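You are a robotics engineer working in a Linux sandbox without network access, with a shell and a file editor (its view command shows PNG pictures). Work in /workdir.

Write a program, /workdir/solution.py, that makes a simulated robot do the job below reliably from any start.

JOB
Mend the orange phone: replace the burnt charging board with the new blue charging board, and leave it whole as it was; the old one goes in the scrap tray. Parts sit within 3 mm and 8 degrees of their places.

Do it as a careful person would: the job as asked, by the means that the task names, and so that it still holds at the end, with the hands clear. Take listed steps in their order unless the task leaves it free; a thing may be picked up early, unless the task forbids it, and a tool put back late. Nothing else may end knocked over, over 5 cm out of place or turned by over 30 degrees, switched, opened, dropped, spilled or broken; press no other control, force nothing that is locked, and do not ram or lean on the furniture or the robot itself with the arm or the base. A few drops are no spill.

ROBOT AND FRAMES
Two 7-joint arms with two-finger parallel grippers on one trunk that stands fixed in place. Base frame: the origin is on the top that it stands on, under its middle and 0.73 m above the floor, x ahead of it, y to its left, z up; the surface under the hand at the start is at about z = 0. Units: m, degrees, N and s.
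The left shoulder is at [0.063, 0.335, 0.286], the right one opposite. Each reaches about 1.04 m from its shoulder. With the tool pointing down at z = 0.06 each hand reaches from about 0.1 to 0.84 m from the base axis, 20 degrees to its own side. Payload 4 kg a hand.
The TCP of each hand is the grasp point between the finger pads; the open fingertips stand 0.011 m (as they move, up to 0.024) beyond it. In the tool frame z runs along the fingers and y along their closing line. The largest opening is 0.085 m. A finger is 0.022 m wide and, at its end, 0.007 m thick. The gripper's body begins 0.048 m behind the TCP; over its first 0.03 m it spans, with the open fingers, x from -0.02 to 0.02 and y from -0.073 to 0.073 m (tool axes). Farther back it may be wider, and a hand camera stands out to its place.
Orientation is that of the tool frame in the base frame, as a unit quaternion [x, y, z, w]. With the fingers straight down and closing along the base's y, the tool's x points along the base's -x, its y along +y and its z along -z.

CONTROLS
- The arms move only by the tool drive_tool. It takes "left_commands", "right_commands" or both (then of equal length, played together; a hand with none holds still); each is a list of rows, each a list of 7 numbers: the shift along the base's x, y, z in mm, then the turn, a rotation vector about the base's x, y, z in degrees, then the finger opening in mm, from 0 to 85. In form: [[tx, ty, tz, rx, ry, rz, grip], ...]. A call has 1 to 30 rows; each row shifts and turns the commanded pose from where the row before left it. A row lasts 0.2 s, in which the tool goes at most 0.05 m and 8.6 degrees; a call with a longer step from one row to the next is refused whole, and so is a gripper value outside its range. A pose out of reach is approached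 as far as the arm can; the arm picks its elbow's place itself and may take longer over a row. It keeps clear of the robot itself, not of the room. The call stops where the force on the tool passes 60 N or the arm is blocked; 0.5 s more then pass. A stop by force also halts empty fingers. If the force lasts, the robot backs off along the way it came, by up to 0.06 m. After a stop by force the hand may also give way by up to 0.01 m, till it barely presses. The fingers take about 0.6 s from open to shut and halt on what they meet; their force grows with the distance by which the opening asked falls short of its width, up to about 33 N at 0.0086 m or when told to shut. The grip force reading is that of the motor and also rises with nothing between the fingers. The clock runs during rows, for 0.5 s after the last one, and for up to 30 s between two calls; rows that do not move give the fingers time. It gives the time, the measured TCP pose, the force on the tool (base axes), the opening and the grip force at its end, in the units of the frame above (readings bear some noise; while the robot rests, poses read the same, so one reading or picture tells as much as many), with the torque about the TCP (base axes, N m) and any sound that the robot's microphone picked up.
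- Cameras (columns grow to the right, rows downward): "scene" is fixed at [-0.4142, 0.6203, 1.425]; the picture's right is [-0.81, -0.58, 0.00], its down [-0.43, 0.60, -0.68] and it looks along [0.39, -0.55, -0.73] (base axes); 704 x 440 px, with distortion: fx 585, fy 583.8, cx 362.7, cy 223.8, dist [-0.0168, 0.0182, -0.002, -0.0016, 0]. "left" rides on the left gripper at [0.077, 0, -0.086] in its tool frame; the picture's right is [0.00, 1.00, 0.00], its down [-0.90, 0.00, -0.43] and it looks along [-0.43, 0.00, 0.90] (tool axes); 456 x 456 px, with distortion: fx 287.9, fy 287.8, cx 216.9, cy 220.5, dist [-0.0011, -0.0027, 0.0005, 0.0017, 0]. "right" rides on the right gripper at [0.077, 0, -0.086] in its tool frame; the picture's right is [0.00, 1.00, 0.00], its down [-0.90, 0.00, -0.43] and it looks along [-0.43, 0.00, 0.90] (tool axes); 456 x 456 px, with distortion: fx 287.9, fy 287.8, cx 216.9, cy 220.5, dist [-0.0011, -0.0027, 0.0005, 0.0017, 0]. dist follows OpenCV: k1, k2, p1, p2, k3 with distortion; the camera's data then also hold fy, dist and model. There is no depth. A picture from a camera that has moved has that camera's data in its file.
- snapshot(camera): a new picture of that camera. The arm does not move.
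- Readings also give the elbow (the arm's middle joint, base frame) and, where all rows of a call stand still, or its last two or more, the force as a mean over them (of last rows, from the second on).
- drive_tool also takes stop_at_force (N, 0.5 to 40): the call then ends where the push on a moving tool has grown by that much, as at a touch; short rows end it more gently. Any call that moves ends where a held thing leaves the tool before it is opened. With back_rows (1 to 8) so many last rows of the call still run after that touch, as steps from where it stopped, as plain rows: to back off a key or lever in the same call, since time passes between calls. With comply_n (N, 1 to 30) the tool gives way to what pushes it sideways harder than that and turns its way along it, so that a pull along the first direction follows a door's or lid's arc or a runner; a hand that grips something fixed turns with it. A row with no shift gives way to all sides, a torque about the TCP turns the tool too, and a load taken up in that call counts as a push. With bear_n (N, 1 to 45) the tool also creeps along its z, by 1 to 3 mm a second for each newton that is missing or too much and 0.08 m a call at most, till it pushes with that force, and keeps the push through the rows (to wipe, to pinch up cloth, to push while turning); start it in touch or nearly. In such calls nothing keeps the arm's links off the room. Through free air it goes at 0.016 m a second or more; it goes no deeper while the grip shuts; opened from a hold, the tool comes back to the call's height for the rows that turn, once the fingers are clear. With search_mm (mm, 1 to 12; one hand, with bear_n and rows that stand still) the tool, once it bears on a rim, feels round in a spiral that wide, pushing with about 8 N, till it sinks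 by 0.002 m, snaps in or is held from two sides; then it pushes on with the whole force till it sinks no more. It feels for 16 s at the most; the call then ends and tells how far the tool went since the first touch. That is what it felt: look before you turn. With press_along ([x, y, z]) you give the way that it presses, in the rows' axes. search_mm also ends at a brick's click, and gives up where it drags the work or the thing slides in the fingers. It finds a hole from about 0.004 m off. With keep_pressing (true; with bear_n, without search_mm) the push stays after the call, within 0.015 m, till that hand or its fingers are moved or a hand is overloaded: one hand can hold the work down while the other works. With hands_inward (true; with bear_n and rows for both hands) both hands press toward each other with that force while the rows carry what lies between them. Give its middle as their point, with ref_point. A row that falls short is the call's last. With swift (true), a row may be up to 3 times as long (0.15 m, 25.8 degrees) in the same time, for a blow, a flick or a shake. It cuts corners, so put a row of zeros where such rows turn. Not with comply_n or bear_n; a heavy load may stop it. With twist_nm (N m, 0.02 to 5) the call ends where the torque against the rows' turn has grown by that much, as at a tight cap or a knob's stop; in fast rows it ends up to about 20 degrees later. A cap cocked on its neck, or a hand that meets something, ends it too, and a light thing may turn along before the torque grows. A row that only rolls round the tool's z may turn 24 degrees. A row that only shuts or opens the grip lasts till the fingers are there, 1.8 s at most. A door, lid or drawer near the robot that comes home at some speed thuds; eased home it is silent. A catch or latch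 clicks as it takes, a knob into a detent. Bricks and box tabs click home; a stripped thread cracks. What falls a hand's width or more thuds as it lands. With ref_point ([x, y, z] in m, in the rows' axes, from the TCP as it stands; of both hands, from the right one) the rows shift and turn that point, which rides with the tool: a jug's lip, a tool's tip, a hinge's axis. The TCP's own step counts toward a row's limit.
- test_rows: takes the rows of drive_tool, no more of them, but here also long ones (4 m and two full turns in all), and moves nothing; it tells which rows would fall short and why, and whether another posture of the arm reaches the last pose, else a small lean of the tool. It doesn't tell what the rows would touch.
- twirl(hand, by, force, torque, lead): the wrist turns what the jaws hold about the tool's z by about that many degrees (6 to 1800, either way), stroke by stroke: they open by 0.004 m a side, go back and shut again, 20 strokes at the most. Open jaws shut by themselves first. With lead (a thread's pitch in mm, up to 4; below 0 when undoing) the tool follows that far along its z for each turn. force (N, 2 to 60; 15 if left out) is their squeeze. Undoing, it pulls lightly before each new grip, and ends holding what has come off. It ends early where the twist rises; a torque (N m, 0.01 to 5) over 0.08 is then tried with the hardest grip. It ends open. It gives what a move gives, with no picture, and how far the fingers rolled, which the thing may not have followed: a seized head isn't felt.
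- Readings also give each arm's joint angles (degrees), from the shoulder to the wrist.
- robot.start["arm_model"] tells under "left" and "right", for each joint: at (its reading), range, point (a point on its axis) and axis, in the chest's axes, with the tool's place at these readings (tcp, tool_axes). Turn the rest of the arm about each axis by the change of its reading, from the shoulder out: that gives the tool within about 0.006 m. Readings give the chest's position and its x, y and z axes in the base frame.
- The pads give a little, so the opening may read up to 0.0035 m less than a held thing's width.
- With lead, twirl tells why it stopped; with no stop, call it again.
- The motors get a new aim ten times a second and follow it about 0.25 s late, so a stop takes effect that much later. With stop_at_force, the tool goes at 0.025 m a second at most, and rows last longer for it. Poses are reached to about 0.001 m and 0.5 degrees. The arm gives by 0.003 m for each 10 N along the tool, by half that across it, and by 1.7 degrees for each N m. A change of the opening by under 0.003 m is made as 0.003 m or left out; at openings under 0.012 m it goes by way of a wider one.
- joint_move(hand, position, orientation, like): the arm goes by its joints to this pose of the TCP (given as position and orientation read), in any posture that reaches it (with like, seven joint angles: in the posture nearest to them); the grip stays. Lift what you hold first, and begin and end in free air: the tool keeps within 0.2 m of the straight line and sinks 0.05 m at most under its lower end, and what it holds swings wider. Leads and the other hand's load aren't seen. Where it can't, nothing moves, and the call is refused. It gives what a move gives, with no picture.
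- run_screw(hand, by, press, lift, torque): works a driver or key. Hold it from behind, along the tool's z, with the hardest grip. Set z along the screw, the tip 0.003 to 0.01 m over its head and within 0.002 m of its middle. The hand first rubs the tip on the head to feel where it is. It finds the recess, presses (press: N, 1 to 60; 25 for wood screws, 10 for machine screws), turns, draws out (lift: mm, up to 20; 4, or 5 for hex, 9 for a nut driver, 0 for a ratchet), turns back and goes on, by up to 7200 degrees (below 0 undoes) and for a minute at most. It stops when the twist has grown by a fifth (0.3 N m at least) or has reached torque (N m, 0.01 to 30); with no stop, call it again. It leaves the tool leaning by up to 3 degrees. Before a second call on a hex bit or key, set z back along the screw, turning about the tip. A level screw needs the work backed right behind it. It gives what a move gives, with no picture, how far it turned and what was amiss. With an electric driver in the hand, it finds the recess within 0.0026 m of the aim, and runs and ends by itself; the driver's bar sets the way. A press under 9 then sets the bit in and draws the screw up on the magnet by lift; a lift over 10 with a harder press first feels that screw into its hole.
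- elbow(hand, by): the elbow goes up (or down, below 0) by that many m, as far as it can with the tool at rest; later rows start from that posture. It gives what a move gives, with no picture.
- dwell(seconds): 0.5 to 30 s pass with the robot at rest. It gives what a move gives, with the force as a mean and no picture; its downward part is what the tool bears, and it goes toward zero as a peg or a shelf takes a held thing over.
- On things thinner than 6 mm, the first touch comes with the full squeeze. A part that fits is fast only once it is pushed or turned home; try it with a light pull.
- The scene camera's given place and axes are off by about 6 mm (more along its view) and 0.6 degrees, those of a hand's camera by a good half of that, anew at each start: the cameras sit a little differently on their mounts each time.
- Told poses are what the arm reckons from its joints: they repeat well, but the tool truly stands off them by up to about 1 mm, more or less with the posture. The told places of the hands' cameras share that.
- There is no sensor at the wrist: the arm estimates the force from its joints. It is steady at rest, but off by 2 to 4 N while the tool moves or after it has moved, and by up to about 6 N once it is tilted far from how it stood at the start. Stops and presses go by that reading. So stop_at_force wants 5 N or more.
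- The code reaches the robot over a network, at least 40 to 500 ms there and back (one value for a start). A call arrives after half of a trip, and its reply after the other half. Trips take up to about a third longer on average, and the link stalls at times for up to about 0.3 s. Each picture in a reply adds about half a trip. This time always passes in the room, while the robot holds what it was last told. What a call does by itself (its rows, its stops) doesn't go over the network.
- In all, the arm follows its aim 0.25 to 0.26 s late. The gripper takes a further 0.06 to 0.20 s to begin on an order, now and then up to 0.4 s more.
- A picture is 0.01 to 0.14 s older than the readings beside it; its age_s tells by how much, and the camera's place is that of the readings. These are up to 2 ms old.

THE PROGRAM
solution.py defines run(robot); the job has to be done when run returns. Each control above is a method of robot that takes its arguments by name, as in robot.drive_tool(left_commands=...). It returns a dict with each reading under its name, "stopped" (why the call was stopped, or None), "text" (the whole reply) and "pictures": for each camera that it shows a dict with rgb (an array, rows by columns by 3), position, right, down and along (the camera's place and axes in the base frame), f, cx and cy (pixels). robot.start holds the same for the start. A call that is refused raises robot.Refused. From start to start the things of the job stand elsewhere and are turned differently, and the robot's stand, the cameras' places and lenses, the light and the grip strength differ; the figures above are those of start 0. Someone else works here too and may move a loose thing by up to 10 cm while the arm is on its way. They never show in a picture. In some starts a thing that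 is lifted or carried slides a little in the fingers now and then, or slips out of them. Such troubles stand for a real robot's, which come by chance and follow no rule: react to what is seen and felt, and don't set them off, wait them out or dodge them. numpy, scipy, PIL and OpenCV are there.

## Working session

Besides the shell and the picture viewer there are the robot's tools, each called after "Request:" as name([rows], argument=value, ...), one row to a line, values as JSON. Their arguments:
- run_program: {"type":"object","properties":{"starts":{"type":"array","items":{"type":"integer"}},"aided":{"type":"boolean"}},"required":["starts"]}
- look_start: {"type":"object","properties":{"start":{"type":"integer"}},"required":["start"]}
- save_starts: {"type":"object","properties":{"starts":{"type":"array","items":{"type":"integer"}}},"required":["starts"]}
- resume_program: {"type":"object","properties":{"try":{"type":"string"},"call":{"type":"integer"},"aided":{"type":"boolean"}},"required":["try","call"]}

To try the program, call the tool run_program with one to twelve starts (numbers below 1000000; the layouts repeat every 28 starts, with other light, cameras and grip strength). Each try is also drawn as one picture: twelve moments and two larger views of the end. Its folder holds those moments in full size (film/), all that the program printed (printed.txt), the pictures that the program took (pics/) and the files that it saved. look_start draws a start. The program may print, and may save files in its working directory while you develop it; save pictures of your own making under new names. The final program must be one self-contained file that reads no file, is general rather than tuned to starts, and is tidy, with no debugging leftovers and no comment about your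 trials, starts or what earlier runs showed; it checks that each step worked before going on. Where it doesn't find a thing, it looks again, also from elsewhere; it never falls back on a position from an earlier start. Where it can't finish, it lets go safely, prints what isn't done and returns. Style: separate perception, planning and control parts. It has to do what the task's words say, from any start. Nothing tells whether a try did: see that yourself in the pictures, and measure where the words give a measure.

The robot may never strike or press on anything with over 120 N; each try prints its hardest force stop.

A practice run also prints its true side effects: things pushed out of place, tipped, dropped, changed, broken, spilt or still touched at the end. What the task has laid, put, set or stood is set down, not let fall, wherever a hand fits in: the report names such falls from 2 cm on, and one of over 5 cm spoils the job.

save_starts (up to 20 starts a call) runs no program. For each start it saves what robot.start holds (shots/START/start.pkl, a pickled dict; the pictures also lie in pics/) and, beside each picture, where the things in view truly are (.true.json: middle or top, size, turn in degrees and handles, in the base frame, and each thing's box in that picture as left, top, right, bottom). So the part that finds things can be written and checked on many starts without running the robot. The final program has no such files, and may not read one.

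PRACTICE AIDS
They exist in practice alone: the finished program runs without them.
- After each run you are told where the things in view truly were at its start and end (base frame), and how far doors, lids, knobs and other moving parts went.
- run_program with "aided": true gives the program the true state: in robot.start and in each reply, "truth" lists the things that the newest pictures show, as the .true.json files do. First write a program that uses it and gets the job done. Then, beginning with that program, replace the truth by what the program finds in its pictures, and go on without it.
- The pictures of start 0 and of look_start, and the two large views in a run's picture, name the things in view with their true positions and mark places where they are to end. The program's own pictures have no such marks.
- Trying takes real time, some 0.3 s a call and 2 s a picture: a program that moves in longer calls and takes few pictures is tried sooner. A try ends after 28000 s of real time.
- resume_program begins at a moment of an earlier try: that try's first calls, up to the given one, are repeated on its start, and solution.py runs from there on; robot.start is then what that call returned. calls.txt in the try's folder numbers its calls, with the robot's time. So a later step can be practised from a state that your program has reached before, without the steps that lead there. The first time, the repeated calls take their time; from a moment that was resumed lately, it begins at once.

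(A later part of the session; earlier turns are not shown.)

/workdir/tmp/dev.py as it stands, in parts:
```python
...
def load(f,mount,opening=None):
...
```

```bash
cd /workdir && cat src/c_vision.py; cat tmp/lg.sh; cat tmp/slides.py; ls runs | tail -30
```

```text
# ----------------------------------------------------------------------------
# Perception: finding and measuring things in pictures
# ----------------------------------------------------------------------------

GAMMA = 1.5                 # pixel values to this power blur evenly across an edge
Solid = namedtuple("Solid", "pose boxes")
Sighting = namedtuple("Sighting", "pose score seen")

# How far a fit may leave its first guess: shifts and turns along and about the thing's own axes.
LYING_FLAT = (6, 6, 0.15, 0.1, 0.1, 6)
LYING_ANYHOW = (6, 6, 4, 8, 8, 6)

# How far from its outlines, in pixels, a fit looks for edges, round by round.
NEAR, FAR = (4, 2.5, 2), (10, 6, 4, 2.5, 2)


def told_pose(picture):
    axes = np.array([picture["right"], picture["down"], picture["along"]], float).T
    return make_pose(1000 * np.array(picture["position"]), Rotation.from_matrix(axes).as_rotvec(degrees=True))


class Mount:
    """How a camera truly sits, against its told place."""

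    def __init__(self):
        self.error = np.eye(4)


class View:
    """A picture with its camera, and the solids that stand in front of everything in it."""

    def __init__(self, picture, told, mount, hiders=()):
        self.told, self.mount, self.hiders = told, mount, list(hiders)
        self.light = cv2.GaussianBlur(picture["rgb"].astype(np.float32) ** GAMMA, (0, 0), 0.6)
        self.brightness = np.median(picture["rgb"].mean(axis=2))
        self.size = np.array(self.light.shape[1::-1])
        self.focal = np.array([picture["f"], picture.get("fy", picture["f"])])
        self.centre = np.array([picture["cx"], picture["cy"]])
        self.distortion = picture.get("dist", (0,) * 5)

    @property
    def camera(self):
        return self.told @ self.mount.error

    def project(self, points):
        camera = self.camera
        local = (points - camera[:3, 3]) @ camera[:3, :3]
        depth = np.maximum(local[..., 2], 1e-3)
        x, y = np.clip(local[..., 0] / depth, -2, 2), np.clip(local[..., 1] / depth, -2, 2)
        k1, k2, p1, p2, k3 = self.distortion
        r2 = np.minimum(x * x + y * y, 2)
        radial = 1 + r2 * (k1 + r2 * (k2 + r2 * k3))
        bent = np.stack([x * radial + 2 * p1 * x * y + p2 * (r2 + 2 * x * x),
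                         y * radial + 2 * p2 * x * y + p1 * (r2 + 2 * y * y)], axis=-1)
        return bent * self.focal + self.centre

    def sample(self, pixels):
        """The colours at a two-dimensional array of pixels."""
        return cv2.remap(self.light, pixels.astype(np.float32), None, cv2.INTER_LINEAR,
                         borderMode=cv2.BORDER_REPLICATE) ** (1 / GAMMA)

    def shows(self, points, hiders=(), own=None):
        """Which points lie in the picture with nothing in front of them."""
        pixels = self.project(points)
        shown = np.all((pixels > 4) & (pixels < self.size - 5), axis=-1)
        solids = [(solid, 0.6) for solid in (*self.hiders, *hiders)] + ([(own, -0.3)] if own else [])
        for solid, margin in solids:
            back = inverse(solid.pose)
            start = transform(back, points)
            with np.errstate(divide="ignore", invalid="ignore"):
                pace = 1 / (transform(back, self.camera[:3, 3]) - start)
                for box in np.asarray(solid.boxes):
                    a, b = (box[::2] - margin - start) * pace, (box[1::2] + margin - start) * pace
                    enter, leave = np.minimum(a, b).max(axis=-1), np.maximum(a, b).min(axis=-1)
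                    shown &= ~((enter < leave) & (leave > 0) & (enter < 1))
        return shown

    def likeness(self, colour, rgb):
        """How well each of these pixel values fits a named colour, from 0 to 1."""
        log = np.log(rgb + 6)
        values = (log[..., 0] - log[..., 1], log[..., 1] - log[..., 2],
                  rgb.mean(axis=-1) / self.brightness)
        fit = 1
        for value, (low, high) in zip(values, COLOURS[colour]):
            fit = fit * np.clip(1 + np.minimum(value - low, high - value) / 0.08, 0, 1)
        return fit


class EdgeMatch:
    """The edges that one view shows near a shape's outlines, within a reach in pixels."""

    STEP = 0.25

    def __init__(self, view, shape, pose, reach, hiders):
        self.view = view
        points, normals = shape.edges[:, :3].copy(), np.pad(shape.edges[:, 3:5], ((0, 0), (0, 1)))
        sight = transform(inverse(pose), view.camera[:3, 3]) - points
        facing = (sight * normals).sum(axis=1) / np.linalg.norm(sight, axis=1)
        foot = shape.edges[:, 5]
        points[:, 2] = np.where((facing > 0) & ~np.isnan(foot), foot, points[:, 2])
        keep = ~(np.isnan(foot) & (facing > 0.02))
        self.expected = keep.sum()
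        keep &= view.shows(transform(pose, points), hiders, Solid(pose, shape.boxes))
        self.index, self.points = np.flatnonzero(keep), points[keep]
        self.found, self.clarity = np.zeros(len(self.points), bool), np.zeros(0)
        self.normals = self.targets = np.zeros((len(self.points), 2))
        if keep.any():
            self._search(pose, normals[keep], shape.edges[keep, 6].astype(int), reach)

    def _search(self, pose, normals, contrasts, reach):
        pixels = self.view.project(transform(pose, self.points))
        along = self.view.project(transform(pose, self.points + np.cross((0, 0, 0.1), normals))) - pixels
        along /= np.linalg.norm(along, axis=1, keepdims=True) + 1e-9
        self.normals = along[:, ::-1] * (-1, 1)
        offsets = np.arange(-reach - 1, reach + 1.01, self.STEP)
        line = pixels[:, None] + self.normals[:, None] * offsets[:, None]
        profile = sum(self.view.sample(line + side * along[:, None]) for side in (-1, 0, 1)) / 3
        light, level = profile ** GAMMA, profile.mean(axis=1, keepdims=True) + 5
        change = (light[:, :-6] - light[:, 6:]) / (GAMMA * level ** (GAMMA - 1) * self.view.brightness / 100)
        strength = np.where((contrasts == ANY)[:, None], np.linalg.norm(change, axis=2),
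                            np.einsum("nkc,nc->nk", change, CONTRASTS[contrasts]))
        before, middle, after = strength[:, :-2], strength[:, 1:-1], strength[:, 2:]
        offsets = offsets[4:-4]
        peaks = np.where((middle >= before) & (middle > after) & (middle > 3.5), middle, 0)
        merit = np.sqrt(peaks) * np.exp(-0.5 * (offsets / reach) ** 2)
        best = np.arange(len(merit)), merit.argmax(axis=1)
        bend = np.minimum(before[best] - 2 * middle[best] + after[best], -1e-6)
        offset = offsets[best[1]] + self.STEP * np.clip((before[best] - after[best]) / bend / 2, -1, 1)
        self.targets = pixels + self.normals * offset[:, None]
        self.found = merit[best] > 0
        self.clarity = np.clip((peaks[best] - 3) / 6, 0, 1)[self.found]

    def misses(self, pose):
        """How many pixels the shape's outlines lie off the edges found."""
        away = self.view.project(transform(pose, self.points)) - self.targets
        return (away * self.normals).sum(axis=1)[self.found]


def assess(shape, pose, views, hiders=()):
    """A sighting: how well outlines and colours agree with the views, and what share is in sight."""
    matches = [EdgeMatch(view, shape, pose, 2, hiders) for view in views]
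    visible = sum(len(match.points) for match in matches)
    agreeing = sum(match.clarity @ np.exp(-0.5 * match.misses(pose) ** 2) for match in matches)
    colours = []
    for view in views:
        for colour, points in shape.patches:
            points = transform(pose, points)
            points = points[view.shows(points, hiders, Solid(pose, shape.boxes))]
            if len(points) > 1:
                colours.append(view.likeness(colour, view.sample(view.project(points)[None])).mean())
    score = agreeing / max(visible, 20) * np.mean(colours) if colours else 0.0
    return Sighting(pose, score, visible / max(1, sum(match.expected for match in matches)))


def adjust(place, values, matches, slack):
    """The values, kept near zero, at which place(values) lies best on the matched edges.

    Edges that miss by much more than the slack, in pixels, count little.
    """
    def misses(trial):
        pose = place(trial)
        return np.concatenate([match.misses(pose) for match in matches]) / slack

    unit = np.eye(len(values))
    now = misses(values)
    slopes = np.stack([(misses(values + 0.01 * nudge) - now) / 0.01 for nudge in unit], axis=1)
    step, weights = np.zeros(len(values)), 1 / (1 + now ** 2 / 4)
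    for _ in range(8):
        weighted = slopes.T * weights
        step = -np.linalg.solve(weighted @ slopes + 2 * unit, weighted @ now + 2 * values)
        weights = 1 / (1 + (now + slopes @ step) ** 2 / 2) ** 2
    return values + step


def fit(shape, guess, views, leeway, hiders=(), reaches=NEAR):
    """Move a shape from a guessed pose onto its edges in the views."""
    def place(values):
        return guess @ make_pose(*np.split(values * leeway, 2))

    values = np.zeros(6)
    for reach in reaches:
        matches = [EdgeMatch(view, shape, place(values), reach, hiders) for view in views]
        values = adjust(place, values, matches, reach / 4)
    return assess(shape, place(values), views, hiders)


def merit(sighting):
    return sighting.score * min(1, sighting.seen / 0.6)


def measure(shape, guess, views, levels, hiders):
    """The best fit near a guess: level at one of these heights, unless another does clearly better."""
    def fit_level(pose):
        level = min(levels, key=lambda z: abs(z - pose[2, 3]))
        return fit(shape, levelled(pose, level), views, LYING_FLAT, hiders)

    free = max((fit(shape, guess, views, LYING_ANYHOW, hiders, reaches) for reaches in (NEAR, FAR)), key=merit)
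    level = max(fit_level(guess), fit_level(free.pose), key=merit)
    return level if merit(level) > merit(free) - 0.05 else free


def calibrate(shape, guess, views, poses):
    """Correct the camera's mount from views of a level thing at a known height.

    The poses are where each view alone shows the thing.
    """
    def place(values):
        shift, turn, mount_shift, mount_turn = np.split(values, 4)
        views[0].mount.error = make_pose(5 * mount_shift, 0.5 * mount_turn)
        return guess @ make_pose(shift * (20, 20, 0.1), turn * (0.05, 0.05, 5))

    values = np.zeros(12)
    for slacks in ((30, 10, 3, 1), (0.5,), (0.5,)):
        matches = [EdgeMatch(view, shape, pose, 2, ()) for view, pose in zip(views, poses)]
        for slack in slacks:
            values = adjust(place, values, matches, slack)
        poses = [place(values)] * len(views)
    return assess(shape, poses[0], views)


class TopView:
    """A view redrawn as seen from straight above, true for things at one height."""

    def __init__(self, view, centre, half, height, cell, hiders=()):
        steps = np.arange(-half, half, cell)
        self.x, self.y, self.cell = centre[0] + steps, centre[1] + steps, cell
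        self.points = np.stack(np.broadcast_arrays(self.x[:, None], self.y, height), axis=-1)
        self.rgb = view.sample(view.project(self.points))
        self.shown = view.shows(self.points, hiders)

    def edge_field(self, contrast):
        """Edges as complex numbers of size up to 1, at their outward normal's angle, or at
        twice that where the contrast may go either way."""
        image = cv2.GaussianBlur(np.log(self.rgb + 20), (0, 0), 0.8)
        slope = np.gradient(image, axis=0) + 1j * np.gradient(image, axis=1)
        if contrast == ANY:
            field, faint = (slope ** 2).sum(axis=2), 0.03 ** 2
        else:
            field, faint = -slope @ CONTRASTS[contrast], 0.02
        field *= self.shown / (np.abs(field) + faint)
        return cv2.GaussianBlur(field.real, (0, 0), 1) + 1j * cv2.GaussianBlur(field.imag, (0, 0), 1)


def candidates(shape, view, centre, half, base, hiders=(), count=5):
    """Rough poses at which a shape might lie level on a base height, the likeliest first."""
    length = (shape.high - shape.low).max()
    cell = 1.0 if length < 55 else 2.0
    tops = {z: TopView(view, centre, half + length / 2, base + z, cell, hiders)
            for z in {shape.face, *(points[0, 2] for _, points in shape.patches)}}
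    top = tops[shape.face]
    likeness = {(colour, z): view.likeness(colour, tops[z].rgb) * tops[z].shown
                for colour, z in {(colour, points[0, 2]) for colour, points in shape.patches}}
    edges = shape.edges[np.abs(shape.edges[:, 2] - shape.face) < 1]
    fields = {contrast: top.edge_field(contrast) for contrast in set(edges[:, 6].astype(int))}

    def gather(values, cells, points, turn, weights=1):
        offsets = turn * (points[:, 0] + 1j * points[:, 1]) / cell
        i = np.clip(cells[:, :1] + np.rint(offsets.real).astype(int), 0, len(top.x) - 1)
        j = np.clip(cells[:, 1:] + np.rint(offsets.imag).astype(int), 0, len(top.y) - 1)
        return (values[i, j] * weights).real

    window = np.ones((int(length / cell) | 1,) * 2, np.uint8)
    near = [cv2.dilate(np.uint8(values > 0.5), window) for values in likeness.values()]
    promising = np.argwhere(np.all(near, axis=0))
    best, best_yaw = np.zeros(top.shown.shape, np.float32), np.zeros(top.shown.shape)
    for yaw in range(0, 360, 5):
        turn, cells, colours = np.exp(1j * np.radians(yaw)), promising, np.ones(len(promising))
        for colour, points in shape.patches:
            colours = colours * (0.25 + 0.75 * gather(likeness[colour, points[0, 2]], cells,
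                                                      points[::1 + len(points) // 8], turn).mean(axis=1))
            cells, colours = cells[colours > 0.07], colours[colours > 0.07]
        support = 0
        for contrast, field in fields.items():
            some = edges[edges[:, 6] == contrast]
            normals = np.conj(turn * (some[:, 3] + 1j * some[:, 4])) ** (2 if contrast == ANY else 1)
            support += gather(field, cells, some, turn, normals).sum(axis=1) / len(edges)
        score = support * colours ** 0.5
        better = score > best[tuple(cells.T)]
        best[tuple(cells[better].T)], best_yaw[tuple(cells[better].T)] = score[better], yaw
    peaks = np.argwhere((best == cv2.dilate(best, np.ones((9, 9)))) & (best > 0.04))
    peaks = sorted(peaks, key=lambda peak: -best[tuple(peak)])[:count]
    return [flat_pose(top.x[i], top.y[j], base, best_yaw[i, j] + flip)
            for i, j in peaks for flip in (0, 180)]


def search(shape, view, centre, half, base, hiders=(), leeway=LYING_FLAT):
    """The best sighting of a shape within a square about a centre, or None."""
    return max((fit(shape, pose, [view], leeway, hiders)
                for pose in candidates(shape, view, centre, half, base, hiders)), key=merit, default=None)


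class MatMap:
    """Where the table has shown the same bare mat as lies round the jig."""

    CELL = 3.0

    def __init__(self, view, phone):
        self.centre = phone[:3, 3]
        top, hue = self._hues(view, ())
        outside = OPEN_PHONE.outside(phone, top.points)
        self.hue = np.median(hue[top.shown & (outside > 8) & (outside < 30)], axis=0)
        self.points = top.points
        self.bare, self.usable = np.zeros_like(top.shown), np.ones_like(top.shown)

    def _hues(self, view, hiders):
        top = TopView(view, self.centre, 360, self.centre[2], self.CELL, hiders)
        log = np.log(top.rgb + 6)
        return top, log[..., :2] - log[..., 1:]

    def update(self, view, hiders):
        top, hue = self._hues(view, hiders)
        bare = cv2.medianBlur(np.uint8(np.all(np.abs(hue - self.hue) < (0.3, 0.2), axis=-1)), 3)
        sight = view.camera[:3, 3] - self.points
        steep = sight[..., 2] > 0.6 * np.linalg.norm(sight, axis=-1)
        self.bare = np.where(top.shown & steep, bare > 0, self.bare)

    def within(self, pose, radius):
        return np.linalg.norm(self.points[..., :2] - pose[:2, 3], axis=-1) < radius

    def block(self, pose):
        self.usable &= ~self.within(pose, 5)

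    def borders(self, pose):
        return self.bare[self.within(pose, 45)].mean() > 0.1

# usage: lg.sh run 'from-regex' 'to-regex' 'filter'
awk -v a="$2" -v b="$3" '$0~a{f=1} f&&$0~b&&!($0~a){exit} f' runs/$1/log.txt | sed 's/charging //; s/put_in\///; s/take_out\///; s/\/reach\/move//; s/\/move//; s/  */ /g; s/\[ /[/g' | grep -E "$4" | cut -c1-190
import glob,re,sys
for d in sorted(glob.glob(sys.argv[1])):
    out=[]; z0=None; tb=0
    for l in open(d+'/log.txt'):
        if l.startswith('STEP'): step=l.split()[1][:4]+' '+(l.split()[2] if len(l.split())>2 else '')
        m=re.search(r"measure_phone \(\(\[([^\]]*)\]",l)
        if m: tb=float(m.group(1).split(',')[2])
        m=re.search(r" t(\d+) (\S+) p\[([^\]]*)\].* o([\d.]+)",l)
        if not m: continue
        z=float(m.group(3).split()[2]); tag=m.group(2)
        if "pick/set_fingers" in tag: z0=z; t0=int(m.group(1))
        if 'left the tool' in l: out.append(f"{step}:DROP@{int(m.group(1))-t0}s")
        if 'release/set_fingers' in tag:
            dz={'take back':-26,'take battery':-27.4,'take speaker':-26,'scra burnt':-22.3,'put_ new':12,'put_ speaker':26,'put_ battery':27.4,'put_ back':26}[step]
            out.append(f"{step.split()[1][:4]}:{zl-z0-dz:4.1f}")
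        zl=z
    print(d[5:].ljust(12),*out)
017_start12
017_start3
017_start7
018_start12
019_start12
020_start29
020_start30
020_start32
020_start33
020_start34
020_start36
020_start37
020_start38
020_start39
020_start41
020_start42
020_start43
022_start29
023_start43
023_start44
023_start45
023_start46
023_start47
023_start48
023_start49
023_start50
023_start51
023_start52
023_start53
023_start54
```

```bash
cd /workdir && ls runs/023_start51 | head -80 | tr '\n' ' '; echo; python tmp/slides.py 'runs/020_*'; python tmp/slides.py 'runs/022_*'; python tmp/slides.py 'runs/023_*'; for d in runs/023_*; do echo $d $(sort $d/printed.txt | uniq -c | tr '\n' ';' | cut -c1-400); done
```

```text
calls.txt film film.png log.txt pics printed.txt solution.py v001.pkl v002.pkl v003.pkl v004.pkl v005.pkl v006.pkl v007.pkl v008.pkl v009.pkl v010.pkl v011.pkl v012.pkl v013.pkl v014.pkl v015.pkl v016.pkl v017.pkl v018.pkl v019.pkl v020.pkl v021.pkl v022.pkl v023.pkl v024.pkl v025.pkl v026.pkl v027.pkl v028.pkl v029.pkl v030.pkl v031.pkl v032.pkl v033.pkl v034.pkl v035.pkl v036.pkl v037.pkl v038.pkl v039.pkl v040.pkl v041.pkl v042.pkl v043.pkl v044.pkl v045.pkl v046.pkl v047.pkl v048.pkl v049.pkl v050.pkl v051.pkl v052.pkl v053.pkl v054.pkl v055.pkl v056.pkl v057.pkl v058.pkl v059.pkl v060.pkl v061.pkl v062.pkl v063.pkl v064.pkl v065.pkl v066.pkl v067.pkl v068.pkl v069.pkl v070.pkl v071.pkl v072.pkl v073.pkl 
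020_start29  back: 5.2 take battery:DROP@4s take battery:DROP@6s take battery:DROP@3s take battery:DROP@8s
020_start30  back:-0.3 batt:-0.1 spea:-0.0 burn:-0.3 new: 1.6 spea: 1.4 batt: 0.0 back: 1.4
020_start32  back:-0.2 batt:-0.0 spea: 0.0 burn:-0.5 new: 2.0 spea: 1.0 batt: 0.7 back: 1.7
020_start33  back:-0.3 batt: 0.1 spea:-0.1 burn: 0.1 new: 1.7 spea: 1.4 batt: 0.5 back: 1.3
020_start34  back:-0.5 batt:-0.5 spea: 0.0 burn:-0.5 new: 2.0 spea: 1.3 batt: 0.5 back: 1.7
020_start36  back: 4.9 batt:-0.2 spea: 0.0 burn:-0.4 new: 1.7 spea: 6.2 batt: 0.1 back: 1.0
020_start37  back:-0.0 batt:-0.2 spea: 0.1 burn:-0.3 new: 0.8 spea: 1.4 batt: 0.5 back: 1.0
020_start38  back:-0.3 batt:-0.2 spea: 0.0 burn:-1.3 new: 1.4 spea: 1.3 batt: 0.5 back: 1.3
020_start39  back:-0.3 batt:-0.2 spea: 0.2 burn:-0.1 new: 1.2 spea: 1.1 batt: 0.3 back: 1.2
020_start41  back: 6.0 batt:-0.1 spea: 0.3 burn: 0.6 new: 1.7 spea: 1.6 batt: 0.2 back: 1.1
020_start42  back:-0.0 batt:-0.3 spea: 5.4 burn: 0.3 new: 1.1 spea: 1.1 batt: 0.0 back: 1.5
020_start43  back: 0.0 batt:-0.1
022_start29  back: 1.8 batt: 0.3 spea: 0.1 burn:-0.1 new: 0.9 spea: 0.9 batt: 0.5 back: 1.3
023_start43  back:-0.3 batt:-0.2 spea:-0.2 burn: 1.0 new: 1.6 spea: 1.9 batt: 1.6 back:11.0
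023_start44  back:-0.0 batt: 0.1 spea:-0.1 burn:-0.7 new: 1.2 spea: 2.2 batt: 1.8 back: 1.3
023_start45  back:-0.2 batt:-0.2 spea: 0.1 burn: 0.5 new: 1.3 spea: 1.1 put_ battery:DROP@6s
023_start46  back:-0.1 batt: 0.2 spea:-1.0 burn: 0.2 new: 1.2 spea: 1.8 batt: 1.7 back: 1.4
023_start47  back: 0.0 batt: 0.2 spea: 0.4 burn:-0.8 new: 1.1 spea: 1.4 batt: 1.7 back: 1.3
023_start48  back: 0.0 batt:-0.3 spea: 0.1 burn:-0.0 new: 1.2 spea: 1.3 batt: 1.4 back: 1.2
023_start49  back:-0.2 batt: 0.2 spea:-0.1 burn: 0.7 new: 1.1 spea: 1.4 batt:-27.1 batt:-27.0 batt: 1.0 back: 1.4
023_start50  back: 0.0 batt:-0.1 spea:-1.1 burn: 0.0 new: 0.4 spea: 2.0 batt: 1.0 back: 1.0
023_start51  back: 0.2 batt: 0.4 spea:-0.2 burn:-0.0 new: 1.3 spea: 1.4 put_ battery:DROP@3s batt:-27.2 batt: 1.4 back: 1.4
023_start52  back:-0.3 batt: 0.4 spea: 0.3 burn: 1.2 new: 1.1 spea: 1.8 batt:-27.1 batt:-27.1 batt:-27.0 batt:-27.3 batt: 1.5 back: 1.1
023_start53  back: 0.1 batt: 4.1 spea:-0.2 burn: 0.3 new: 1.4 spea: 1.4 batt: 1.3 back: 1.4
023_start54  back:-0.2 batt: 0.4 spea: 0.2 burn: 0.2 new: 1.3 spea: 2.2 batt: 1.4 back: 1.3
runs/023_start43 1 Stopped: the back cover does not come up. Not done: put in the back cover.; 10 Trying again: the back cover does not come up.; 3 Trying again: the fingers missed the battery.; 1 Trying again: the hand did not get where it was sent.;
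runs/023_start44 1 The phone is mended.;
runs/023_start45 1 Stopped: a finger met something beside the battery. Not done: put in the battery; put in the back cover.; 10 Trying again: a finger met something beside the battery.; 1 Trying again: the battery slipped out of the fingers.; 1 Trying again: the fingers missed the battery.;
runs/023_start46 1 The phone is mended.; 2 Trying again: the fingers missed the speaker module.;
runs/023_start47 1 The phone is mended.; 1 Trying again: the fingers missed the battery.;
runs/023_start48 1 The phone is mended.; 1 Trying again: the fingers missed the speaker module.;
runs/023_start49 1 The phone is mended.; 2 Trying again: the battery does not go into its place.; 1 Trying again: the fingers missed the speaker module.;
runs/023_start50 1 The phone is mended.; 1 Trying again: the fingers missed the speaker module.;
runs/023_start51 1 The phone is mended.; 1 Trying again: the battery does not go into its place.; 1 Trying again: the battery slipped out of the fingers.; 8 Trying again: the fingers missed the battery.; 1 Trying again: the fingers missed the speaker module.;
runs/023_start52 1 The phone is mended.; 4 Trying again: the battery does not go into its place.; 6 Trying again: the fingers missed the battery.; 2 Trying again: the fingers missed the speaker module.;
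runs/023_start53 1 The phone is mended.; 3 Trying again: the fingers missed the battery.;
runs/023_start54 1 The phone is mended.; 1 Trying again: the fingers missed the battery.;
```

```bash
cd /workdir && cat tmp/dev.py tmp/data.py; for r in 020_start29 023_start45 023_start51; do echo == $r; grep -E "inspect \('battery|FAIL" runs/$r/log.txt | sed 's/  */ /g' | cut -c1-200 | uniq | head -24; done
```

```text
import sys,glob,pickle,time,os
os.chdir('/workdir')
for f in sorted(glob.glob('src/[a-e]_*.py')): exec(compile(open(f).read(),f,'exec'))
np.set_printoptions(precision=2,suppress=True,linewidth=170)
NOM=make_pose((77,0,-86),(-20.0,-19.97,88.42))
def load(f,mount,opening=None):
    d=pickle.load(open(f,'rb'))
    if isinstance(d,dict):
        v=View(d['pic'],d['told'],mount,[Solid(d['tool'],finger_boxes(d['opening']))]); v.tool=d['tool']; v.truth=d.get('truth'); v.rgb=d['pic']['rgb']; v.d=d
    else:
        pic,tp,tq,truth=d
        T=make_pose(np.array(tp)*1000,Rotation.from_quat(tq).as_rotvec(degrees=True))
        v=View(pic,T@NOM,mount,[Solid(T,finger_boxes(85 if opening is None else opening))]); v.tool=T; v.truth=truth; v.rgb=pic['rgb']
    v.name=f; return v
def pp(T): return np.r_[T[:3,3],Rotation.from_matrix(T[:3,:3]).as_euler('ZYX',degrees=True)]
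def truth(v,key):
    for t in v.truth or []:
        if key in t['name'] and 'centre' in t: return np.r_[np.array(t['centre'])*1000,t['yaw']]
def draw(v,items,S=2,crop=None,hiders=(),mask=False):
    im=cv2.resize(np.ascontiguousarray(v.rgb[...,::-1]),None,fx=S,fy=S,interpolation=cv2.INTER_CUBIC)
    if mask:
        for s in v.hiders:
            for b in s.boxes:
                P=np.array([(x,y,z) for x in b[:2] for y in b[2:4] for z in b[4:]])
                u=((v.project(transform(s.pose,P))+.5)*S).astype(np.int32); cv2.polylines(im,[cv2.convexHull(u)],True,(255,255,0),1)
    for shape,pose in items:
        m=EdgeMatch(v,shape,pose,2,hiders); u=v.project(transform(pose,m.points)); r=np.full(len(u),9.); r[m.found]=abs(m.misses(pose))
        for a,e in zip(u,r): cv2.circle(im,tuple(np.round((a+.5)*S-.5).astype(int).tolist()),1,(0,255,0) if e<0.7 else (0,255,255) if e<3 else (255,0,255),-1)
    if crop is not None:
        x,y,h=crop; x=int(np.clip(x,h,v.size[0]-h)); y=int(np.clip(y,h,v.size[1]-h)); im=im[int((y-h)*S):int((y+h)*S),int((x-h)*S):int((x+h)*S)].copy()
    cv2.putText(im,'/'.join(v.name.split('/')[-2:])[-38:-4],(3,14),0,0.45,(0,255,255),1)
    return im
def sheet(ims,cols,out='tmp/a.png'):
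    h=max(i.shape[0] for i in ims); w=max(i.shape[1] for i in ims)
    ims=[cv2.copyMakeBorder(i,0,h-i.shape[0],0,w-i.shape[1],0) for i in ims]
    while len(ims)%cols: ims.append(np.zeros_like(ims[0]))
    cv2.imwrite(out,np.vstack([np.hstack(ims[i:i+cols]) for i in range(0,len(ims),cols)]))
def mh(m): return np.r_[m.error[:3,3],Rotation.from_matrix(m.error[:3,:3]).as_rotvec(degrees=True)]

def cal(vs,shape=None,z=0):
    shape=shape or CLOSED_PHONE
    ps=[search(shape,v,(195,-275),30,0,leeway=LYING_ANYHOW).pose for v in vs]
    return calibrate(shape,flat_pose(195,-275,z,0),vs,ps)
def wrap(a): return (a+180)%360-180
exec(open('tmp/dev.py').read())
KEY={'cover':(COVER,8),'battery':(BATTERY,5),'speaker':(SPEAKER,6.15),'new blue':(NEW_BOARD,4.3),'burnt':(BURNT_BOARD,4.3),'tray':(TRAY,9)}
PART={'cover':COVER_PART,'battery':BATTERY_PART,'speaker':SPEAKER_PART,'new blue':NEW_PART,'burnt':BURNT_PART}
def run_views(d,lo=0,hi=999):
    fs=sorted(glob.glob(d+'/v*.pkl')); last=pickle.load(open(fs[-1],'rb')); m=Mount(); m.error=last['mount']
    for f in fs[lo:hi]:
        v=load(f,m); v.phone=last['phone']; yield v
def true_pose(v,key):
    """true pose (rounded), z snapped to the run's levels; None if tilted or in the air"""
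    for t in v.truth or []:
        if key in t['name'] and 'centre' in t:
            c=np.array(t['centre'])*1000; z=c[2]-KEY[key][1]
            yaw=t['yaw']+(0 if key=='tray' else 90)
            if t.get('tilt',0)>1: return None
            lv=[l for l in (0,3.7,14,26,27.4) if abs(l-z)<0.9]
            if not lv: return None
            l=27.4 if key=='battery' and z>20 else 26 if z>20 else lv[0]
            return flat_pose(c[0],c[1],l+v.phone[2,3],yaw)
def true_hiders(v,key):
    H=[Solid(v.phone,OPEN_PHONE.boxes)]
    for k in KEY:
        if k!=key and k!='tray':
            P=true_pose(v,k)
            if P is not None: H.append(Solid(P,KEY[k][0].boxes))
    for name,P in v.d['places'].items():
        for k,(s,_) in KEY.items():
            if s.name==name and k!=key and k!='tray' and name!=v.d['held'] and truth(v,k) is None: H.append(Solid(P,s.boxes))
    for k,(s,_) in KEY.items():
        if s.name==v.d['held'] and k!=key: H.append(Solid(v.tool@v.d['hold'],s.boxes))
    return H
== 020_start29
 >> inspect ('battery', ([ 210.35, -274.21, 26.68, 0. , 0.07, -0. ]), 'seat', ([ 0.02, -0.07, 0.22, -0.02, 0.05, -0.01]))
 !! FAIL take_out the battery is not properly in the fingers
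 >> inspect ('battery', ([ 259.83, -211.02, 5.26, -28.2 , -5.2 , -10.22]), 'seat', ([ 49.54, 63.11, -21.2 , -28.22, -5.22, -10.22]))
 !! FAIL take_out the battery is not properly in the fingers
 >> inspect ('battery', ([ 235.61, -204.44, 4.89, -17.68, -2.15, -12.26]), 'seat', ([ 25.31, 69.7 , -21.58, -17.7 , -2.17, -12.26]))
 !! FAIL take_out the battery is not properly in the fingers
 !! FAIL put_aside the battery is not properly in the fingers
 >> inspect ('battery', ([ 237.52, -190.86, 1.66, -34.96, 3.45, -3.01]), 'seat', ([ 27.24, 83.27, -24.81, -34.98, 3.42, -3. ]))
 !! FAIL take_out the battery is not properly in the fingers
 !! FAIL put_aside the battery is not properly in the fingers
== 023_start45
 >> inspect ('battery', ([ 209.95, -274.93, 27.66, -0.17, 0.07, 0. ]), 'seat', ([-0. , 0.08, 0.32, -0.18, -0.01, 0.03]))
 !! FAIL take_out the fingers missed the battery
 >> inspect ('battery', ([ 210.15, -274.89, 27.68, -0.15, 0.07, -0. ]), 'seat', ([ 0.2 , 0.12, 0.34, -0.15, -0.02, 0.02]))
 >> inspect ('battery', ([ 128.03, -178.85, -0.01, -0.42, 0.04, 0. ]), 'seat', ([-81.87, 96.18, -27.43, -0.43, -0.05, 0.03]))
 >> inspect ('battery', ([ 127.95, -178.78, -0.07, -0.43, 0.04, 0.01]), 'seat', ([-81.94, 96.25, -27.49, -0.43, -0.05, 0.03]))
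 !! FAIL put_in the battery slipped out of the fingers
 >> inspect ('battery', ([ 170.15, -213.88, 5.77, -5.59, -0.9 , -14.86]), 'seat', ([-39.76, 61.14, -21.61, -5.6 , -0.99, -14.82]))
 !! FAIL put_in a finger met something beside the battery
 >> inspect ('battery', ([ 170.39, -214.03, 6.1 , -5.7 , -1.05, -14.85]), 'seat', ([-39.52, 60.99, -21.27, -5.71, -1.14, -14.82]))
 !! FAIL put_in a finger met something beside the battery
 >> inspect ('battery', ([ 170.49, -214.05, 5.88, -5.69, -1. , -14.97]), 'seat', ([-39.42, 60.97, -21.5 , -5.69, -1.09, -14.94]))
 !! FAIL put_in a finger met something beside the battery
 >> inspect ('battery', ([ 169.98, -213.98, 5.1 , -5.76, -0.62, -14.73]), 'seat', ([-39.93, 61.04, -22.27, -5.77, -0.71, -14.7 ]))
 !! FAIL put_in a finger met something beside the battery
 >> inspect ('battery', ([ 170.45, -213.98, 6.69, -5.59, -1.31, -14.89]), 'seat', ([-39.47, 61.04, -20.69, -5.6 , -1.39, -14.86]))
 !! FAIL put_in a finger met something beside the battery
 >> inspect ('battery', ([ 170.46, -213.91, 6.07, -5.64, -1.07, -14.96]), 'seat', ([-39.45, 61.11, -21.3 , -5.65, -1.16, -14.93]))
 !! FAIL put_in a finger met something beside the battery
 >> inspect ('battery', ([ 170.39, -214.02, 6.03, -5.69, -0.98, -14.92]), 'seat', ([-39.52, 61. , -21.34, -5.69, -1.07, -14.89]))
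 !! FAIL put_in a finger met something beside the battery
 >> inspect ('battery', ([ 170.27, -214.2 , 5.72, -5.69, -0.83, -14.9 ]), 'seat', ([-39.64, 60.82, -21.65, -5.7 , -0.91, -14.86]))
 !! FAIL put_in a finger met something beside the battery
 >> inspect ('battery', ([ 170.42, -213.95, 5.54, -5.78, -0.78, -14.84]), 'seat', ([-39.49, 61.07, -21.83, -5.79, -0.86, -14.8 ]))
 !! FAIL put_in a finger met something beside the battery
== 023_start51
 >> inspect ('battery', ([ 210.44, -275.18, 27.4 , 0.16, 0.08, 0. ]), 'seat', ([ 0.22, -0.34, 0.22, 0.05, 0.09, -0.08]))
 !! FAIL take_out the fingers missed the battery
 >> inspect ('battery', ([ 210.43, -275.08, 27.47, 0.07, 0.06, 0. ]), 'seat', ([ 0.21, -0.24, 0.3 , -0.03, 0.06, -0.08]))
 !! FAIL take_out the fingers missed the battery
 >> inspect ('battery', ([ 210.33, -275.17, 27.49, 0.03, 0.08, -0. ]), 'seat', ([ 0.1 , -0.33, 0.32, -0.08, 0.09, -0.08]))
 !! FAIL take_out the fingers missed the battery
 >> inspect ('battery', ([ 210.33, -275.05, 27.42, 0.1 , 0.08, 0.01]), 'seat', ([ 0.1 , -0.21, 0.25, -0.01, 0.09, -0.08]))
 !! FAIL take_out the fingers missed the battery
 >> inspect ('battery', ([ 210.26, -275.11, 27.42, 0.09, 0.07, 0. ]), 'seat', ([ 0.03, -0.27, 0.25, -0.02, 0.07, -0.08]))
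 !! FAIL take_out the fingers missed the battery
 >> inspect ('battery', ([ 210.41, -275.15, 27.35, 0.16, 0.07, 0. ]), 'seat', ([ 0.18, -0.31, 0.18, 0.05, 0.07, -0.08]))
 !! FAIL take_out the fingers missed the battery
 >> inspect ('battery', ([ 210.19, -275.07, 27.48, 0.07, 0.04, -0. ]), 'seat', ([-0.03, -0.23, 0.31, -0.03, 0.04, -0.09]))
 !! FAIL take_out the fingers missed the battery
 >> inspect ('battery', ([ 210.34, -275.38, 27.25, 0.13, 0.11, 0.02]), 'seat', ([ 0.11, -0.54, 0.08, 0.03, 0.11, -0.06]))
 !! FAIL take_out the fingers missed the battery
 >> inspect ('battery', ([ 210.3 , -275.38, 27.26, 0.16, 0.07, 0. ]), 'seat', ([ 0.08, -0.54, 0.09, 0.06, 0.08, -0.08]))
 >> inspect ('battery', ([ 121.16, -178.46, -0.17, 0.02, 0.04, 0. ]), 'seat', ([-88.89, 96.51, -27.48, -0.09, 0.04, -0.08]))
 !! FAIL take_out the fingers missed the speaker module
 >> inspect ('battery', ([ 120.75, -178.43, -0.25, 0.19, 0.05, 0.01]), 'seat', ([-89.3 , 96.54, -27.55, 0.08, 0.05, -0.07]))
 !! FAIL put_in the battery slipped out of the fingers
 >> inspect ('battery', ([ 120.82, -178.29, -0.15, 1.67, 0.07, 0.01]), 'seat', ([-89.22, 96.68, -27.46, 1.56, 0.08, -0.08]))
 !! FAIL put_in the battery does not go into its place
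 >> inspect ('battery', ([ 140.82, -193.89, -0.3 , -89.4 , 0.04, 0. ]), 'seat', ([-69.25, 81.04, -27.58, -89.51, -0.04, -0. ]))
```

```bash
cd /workdir && sh tmp/lg.sh 020_start29 "STEP take_out battery" "STEP xx" "pick|lift|carry|FAIL|measure_hold|left the|set_down" | cut -c1-230 | head -70
```

```text
 48 t93 fetch/pick/descend p[209.8 -273.3 67.3] h0.0 F[1.2 0.4 0.8] o52.1 
 49 t94 fetch/pick/descend p[209.9 -273.8 63.1] h0.0 F[1. 0. 0.1] o52.1 
 50 t96 fetch/pick/lower p[209.9 -273.9 52.5] h0.0 F[1.7 -0.6 -0.5] o52.1 
 51 t98 fetch/pick/set_fingers p[210. -273.9 52.8] h0.0 F[1.7 -0.7 -0.4] o41.9 
 52 t100 fetch/pick/lift p[209.8 -274. 72.3] h0.0 F[0.7 0.5 -1.7] o41.9 
 VIEW 17 call 53 measure_hold
 >> measure_hold ('battery', ([0.42, 0.07, 0.07, 0.07, -0.01, -0.02]))
 54 t102 set_down/carry p[240.3 -203.7 72.4] h-0.1 F[0.6 0. 0. ] o0.0 stopped in row 6 (left hand): the held thing left the tool; the commanded pose is now the measured one 
 !! FAIL take_out the battery is not properly in the fingers
 62 t119 fetch/pick/descend p[260.7 -206.7 46.8] h-28.0 F[1.4 1.8 1. ] o52.5 
 63 t120 fetch/pick/descend p[259.9 -205.3 40.4] h-28.4 F[1.1 1.5 1.1] o52.5 
 64 t122 fetch/pick/lower p[260.1 -205.6 30.9] h-28.4 F[1.1 1.2 -0.1] o52.5 
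 65 t124 fetch/pick/set_fingers p[260.2 -205.6 31. ] h-28.4 F[1. 1.4 0. ] o41.9 
 66 t128 fetch/pick/lift p[259.6 -205.3 78.4] h-28.4 F[0.9 1.5 -1. ] o41.9 
 VIEW 21 call 67 measure_hold
 >> measure_hold ('battery', ([-0.03, 0.11, -0.02, 0.09, -0.4 , 0.2 ]))
 68 t130 set_down/carry p[214.6 -196.3 77.4] h-19.1 F[0.3 1.1 -0.7] o0.0 stopped in row 4 (left hand): the held thing left the tool; the commanded pose is now the measured one 
 !! FAIL take_out the battery is not properly in the fingers
 75 t145 fetch/pick/descend p[236.9 -198.3 46. ] h-17.6 F[1.5 0.3 -0.7] o52.5 
 76 t147 fetch/pick/descend p[236.3 -199. 39.7] h-17.6 F[1.4 0.6 0.4] o52.5 
 77 t149 fetch/pick/lower p[236.3 -198.6 30. ] h-17.6 F[1.1 0.6 0.7] o52.5 
 78 t150 fetch/pick/set_fingers p[236.4 -199. 30.1] h-17.6 F[1.4 0.9 0.5] o41.9 
 79 t153 fetch/pick/lift p[236.3 -198.8 62.5] h-17.6 F[1.4 1.3 -0.9] o19.5 stopped in row 12 (left hand): the held thing left the tool; the commanded pose is now the measured one 
 !! FAIL take_out the battery is not properly in the fingers
 80 t155 put_aside/lift p[236.9 -198.7 77.3] h-17.6 F[1.6 1.3 -0.4] o0.0 
 !! FAIL put_aside the battery is not properly in the fingers
 87 t171 fetch/pick/descend p[239.9 -191. 42.4] h-35.1 F[0.5 1.2 0.4] o52.5 
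 88 t172 fetch/pick/descend p[239.7 -190.5 38. ] h-34.7 F[0.9 1. 0.4] o52.5 
 89 t174 fetch/pick/lower p[239.2 -190.6 28.1] h-34.7 F[0.6 1. 0.8] o52.5 
 90 t176 fetch/pick/set_fingers p[239.2 -190.6 28.2] h-34.8 F[0.6 0.9 0.9] o41.9 
 91 t180 fetch/pick/lift p[239.5 -191.4 76.4] h-34.7 F[1.2 1.2 -1.1] o41.9 
 VIEW 28 call 92 measure_hold
 >> measure_hold ('battery', ([0.3 , 0.09, -0.38, -0.05, -0.47, -0.06]))
 93 t183 set_down/carry p[117.1 -175.9 73.3] h0.0 F[0.7 0. -0.3] o41.9 
 94 t184 set_down/lower p[116.9 -175.7 65.2] h0.0 F[1. 0.4 1.5] o15.8 stopped in row 6 (left hand): the held thing left the tool; the commanded pose is now the measured one 
 !! FAIL take_out the battery is not properly in the fingers
 95 t186 put_aside/lift p[116.9 -175.6 72.2] h0.0 F[0.9 0.4 0. ] o0.0 
 !! FAIL put_aside the battery is not properly in the fingers
```

```bash
cd /workdir && sh tmp/lg.sh 023_start43 "STEP put_in back" "STEP xx" "." | cut -c1-230 | sed -n 6,40p
```

```text
 merit 0.98 1.00 inspect
 >> inspect ('back cover', ([150.07, -72.32, -0.29, -0.11, -0.11, -0.02]), 'seat', ([-45.15, 202.66, -25.99, 0.03, -0.15, 0.04]))
 225 t456 pick/descend p[151. -70.8 45.1] h-0.3 F[0.7 0.9 1.8] o67.2 
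 226 t458 pick/descend p[150.8 -72.9 39.3] h0.1 F[-0.1 0.1 1.8] o67.2 
 227 t461 pick/lower p[150.7 -72.5 21.1] h0.1 F[0.9 2.1 0.5] o67.2 
 228 t463 pick/set_fingers/rest p[150.8 -72.5 21.2] h0.1 F[0.6 1.9 0.8] o56.0 
 229 t467 pick/lift p[150.1 -72.7 69.4] h0.1 F[1.4 0.5 -1.3] o56.0 
 230 t471 insert/carry p[196.4 -274. 69.2] h-0.6 F[1.3 0.7 0.3] o56.0 
 VIEW 57 call 231 insert/measure_hold
 >> measure_hold ('back cover', ([-0.82, 0. , 0.63, -0. , 0. , 0. ]))
 232 t474 insert/descend p[196.5 -274.1 63.1] h-0.6 F[0.6 1.6 0.8] o56.0 
 233 t475 insert/descend p[195.6 -275.6 59.4] h0.0 F[-0.1 0.8 1.7] o56.0 
 234 t476 insert/descend p[195.8 -275.5 59.2] h-0.0 F[0.2 1.5 6.3] o56.0 
 235 t478 insert/descend p[196.1 -275.7 57.8] h0.1 F[1.3 2.8 9.9] o56.0 
 !! FAIL put_in the hand did not get where it was sent
 236 t480 put_aside/lift p[195. -274.1 61.1] h-0.0 F[0.9 0.7 0.2] o56.0 
 !! FAIL put_aside the back cover does not come up
 237 t482 put_aside/lift p[194.8 -274.4 69.4] h-0.0 F[1.1 0.8 -1.5] o56.0 
 !! FAIL put_aside the back cover does not come up
 238 t483 put_aside/lift p[194.8 -274.4 69.3] h-0.0 F[0.9 0.6 -1.4] o56.0 
 !! FAIL put_aside the back cover does not come up
 239 t484 put_aside/lift p[194.8 -274.4 69.3] h-0.0 F[0.8 0.8 -1.6] o56.0 
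 !! FAIL put_aside the back cover does not come up
 240 t486 put_aside/lift p[194.8 -274.4 69.3] h-0.0 F[0.8 0.9 -1.5] o56.0 
 !! FAIL put_aside the back cover does not come up
 241 t487 put_aside/lift p[194.8 -274.4 69.3] h-0.0 F[1. 0.8 -1.5] o56.0 
 !! FAIL put_aside the back cover does not come up
 242 t488 put_aside/lift p[194.8 -274.4 69.3] h-0.0 F[0.8 0.9 -1.6] o56.0 
 !! FAIL put_aside the back cover does not come up
 243 t490 put_aside/lift p[194.8 -274.4 69.3] h-0.0 F[0.9 0.8 -1.3] o56.0 
 !! FAIL put_aside the back cover does not come up
 244 t491 put_aside/lift p[194.8 -274.4 69.3] h-0.0 F[1. 0.7 -1.6] o56.0 
 !! FAIL put_aside the back cover does not come up
 245 t492 put_aside/lift p[194.8 -274.4 69.3] h-0.0 F[0.9 0.5 -1.3] o56.0 
 !! FAIL put_aside the back cover does not come up
```

View /workdir/runs/023_start45/film.png

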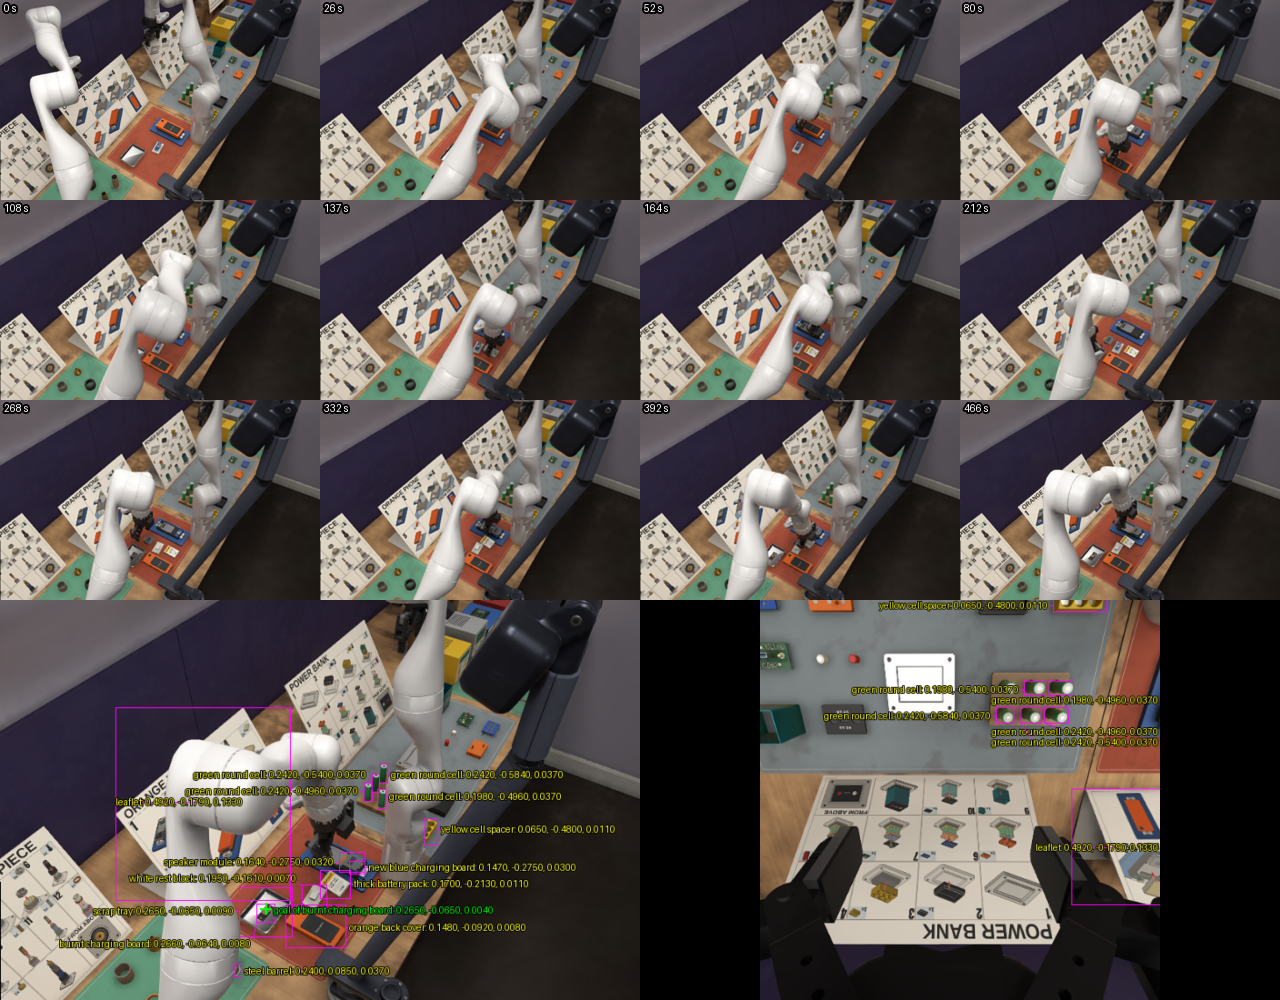

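```bash
cd /workdir && cat > tmp/moved.py <<'E'
import glob,pickle,sys,numpy as np
for d in sorted(sum((glob.glob(a) for a in sys.argv[1:]),[])):
    last={}; out=[]
    for f in sorted(glob.glob(d+'/v*.pkl')):
        v=pickle.load(open(f,'rb'))
        for t in v['truth'] or []:
            n=t['name']
            if 'centre' not in t or not any(k in n for k in('tray','block','new blue','burnt','battery pack','speaker','back cover','leaflet')): continue
            if n=='leaflet': continue
            c=np.array(t['centre'])*1000; step=v['step'] or ('','')
            if n in last and np.linalg.norm(c-last[n][0])>3:
                key=(step[1] or 'zzz').split()[0]; key0=(last[n][1][1] or 'zzz').split()[0]
                if key not in n and key0 not in n: out.append(f"{n}: {last[n][0].round()}->{c.round()} at {f[-7:-4]} {step}")
            last[n]=(c,step)
    print(d[5:],*out,sep='\n    ')
E
python tmp/moved.py 'runs/019_*' 'runs/020_*' 'runs/022_*' 'runs/023_*'; python - <<'E'
import pickle
v=pickle.load(open('/workdir/runs/023_start45/v010.pkl','rb'))
for t in v['truth']: print(t)
E
```

```text
019_start12
020_start29
020_start30
020_start32
020_start33
020_start34
020_start36
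020_start37
020_start38
020_start39
020_start41
020_start42
020_start43
022_start29
023_start43
023_start44
023_start45
    white rest block: [ 194. -165.    7.]->[ 195. -161.    7.] at 045 ('put_in', 'battery')
023_start46
023_start47
023_start48
023_start49
023_start50
023_start51
023_start52
023_start53
023_start54
{'name': 'new blue charging board', 'centre': [0.194, -0.165, 0.018], 'size': [0.044, 0.019, 0.009], 'yaw': -83.0, 'tilt': 0, 'foot_top_z': [0.014, 0.023]}
{'name': 'orange back cover', 'centre': [0.195, -0.275, 0.056], 'size': [0.056, 0.126, 0.016], 'yaw': -90.0, 'tilt': 0, 'foot_top_z': [0.048, 0.064]}
{'name': 'scrap', 'top': [0.265, -0.065, 0.004], 'size': [0.094, 0.074], 'yaw': -90.0}
{'name': 'white rest block', 'centre': [0.194, -0.165, 0.007], 'size': [0.06, 0.036, 0.014], 'yaw': -83.0, 'tilt': 0, 'foot_top_z': [0.0, 0.014]}
{'name': 'green round cell', 'centre': [0.198, -0.496, 0.037], 'size': [0.018, 0.018, 0.065], 'yaw': -90.0, 'tilt': 0, 'foot_top_z': [0.004, 0.069]}
{'name': 'green round cell', 'centre': [0.242, -0.496, 0.037], 'size': [0.018, 0.018, 0.065], 'yaw': -90.0, 'tilt': 0, 'foot_top_z': [0.004, 0.069]}
{'name': 'scrap tray', 'centre': [0.265, -0.065, 0.009], 'size': [0.1, 0.08, 0.018], 'yaw': -90.0, 'tilt': 0, 'foot_top_z': [0.0, 0.018]}
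{'name': 'yellow cell spacer', 'centre': [0.065, -0.48, 0.011], 'size': [0.066, 0.045, 0.022], 'yaw': -90.0, 'tilt': 0, 'foot_top_z': [0.0, 0.022]}
{'name': 'green round cell', 'centre': [0.242, -0.54, 0.037], 'size': [0.018, 0.018, 0.065], 'yaw': -90.0, 'tilt': 0, 'foot_top_z': [0.004, 0.069]}
{'name': 'wooden cell block', 'centre': [0.22, -0.54, 0.008], 'size': [0.132, 0.088, 0.016], 'yaw': -90.0, 'tilt': 0, 'foot_top_z': [0.0, 0.016]}
{'name': 'leaflet', 'centre': [0.492, -0.179, 0.133], 'size': [0.42, 0.193, 0.265], 'yaw': -89.0, 'tilt': 0, 'foot_top_z': [0.0, 0.265]}
{'name': 'green round cell', 'centre': [0.198, -0.584, 0.037], 'size': [0.018, 0.018, 0.065], 'yaw': -90.0, 'tilt': 0, 'foot_top_z': [0.004, 0.069]}
{'name': 'green round cell', 'centre': [0.242, -0.584, 0.037], 'size': [0.018, 0.018, 0.065], 'yaw': -90.0, 'tilt': 0, 'foot_top_z': [0.004, 0.069]}
{'name': 'black bottom cap', 'centre': [0.065, -0.595, 0.009], 'size': [0.075, 0.054, 0.018], 'yaw': -90.0, 'tilt': 0, 'foot_top_z': [0.0, 0.018]}
{'name': 'steel barrel', 'centre': [0.24, 0.085, 0.037], 'size': [0.031, 0.031, 0.074], 'yaw': -90.0, 'tilt': 0, 'foot_top_z': [0.0, 0.074]}
{'name': 'leaflet', 'centre': [0.464, -0.73, 0.133], 'size': [0.42, 0.193, 0.265], 'yaw': -90.0, 'tilt': 0, 'foot_top_z': [0.0, 0.265]}
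```

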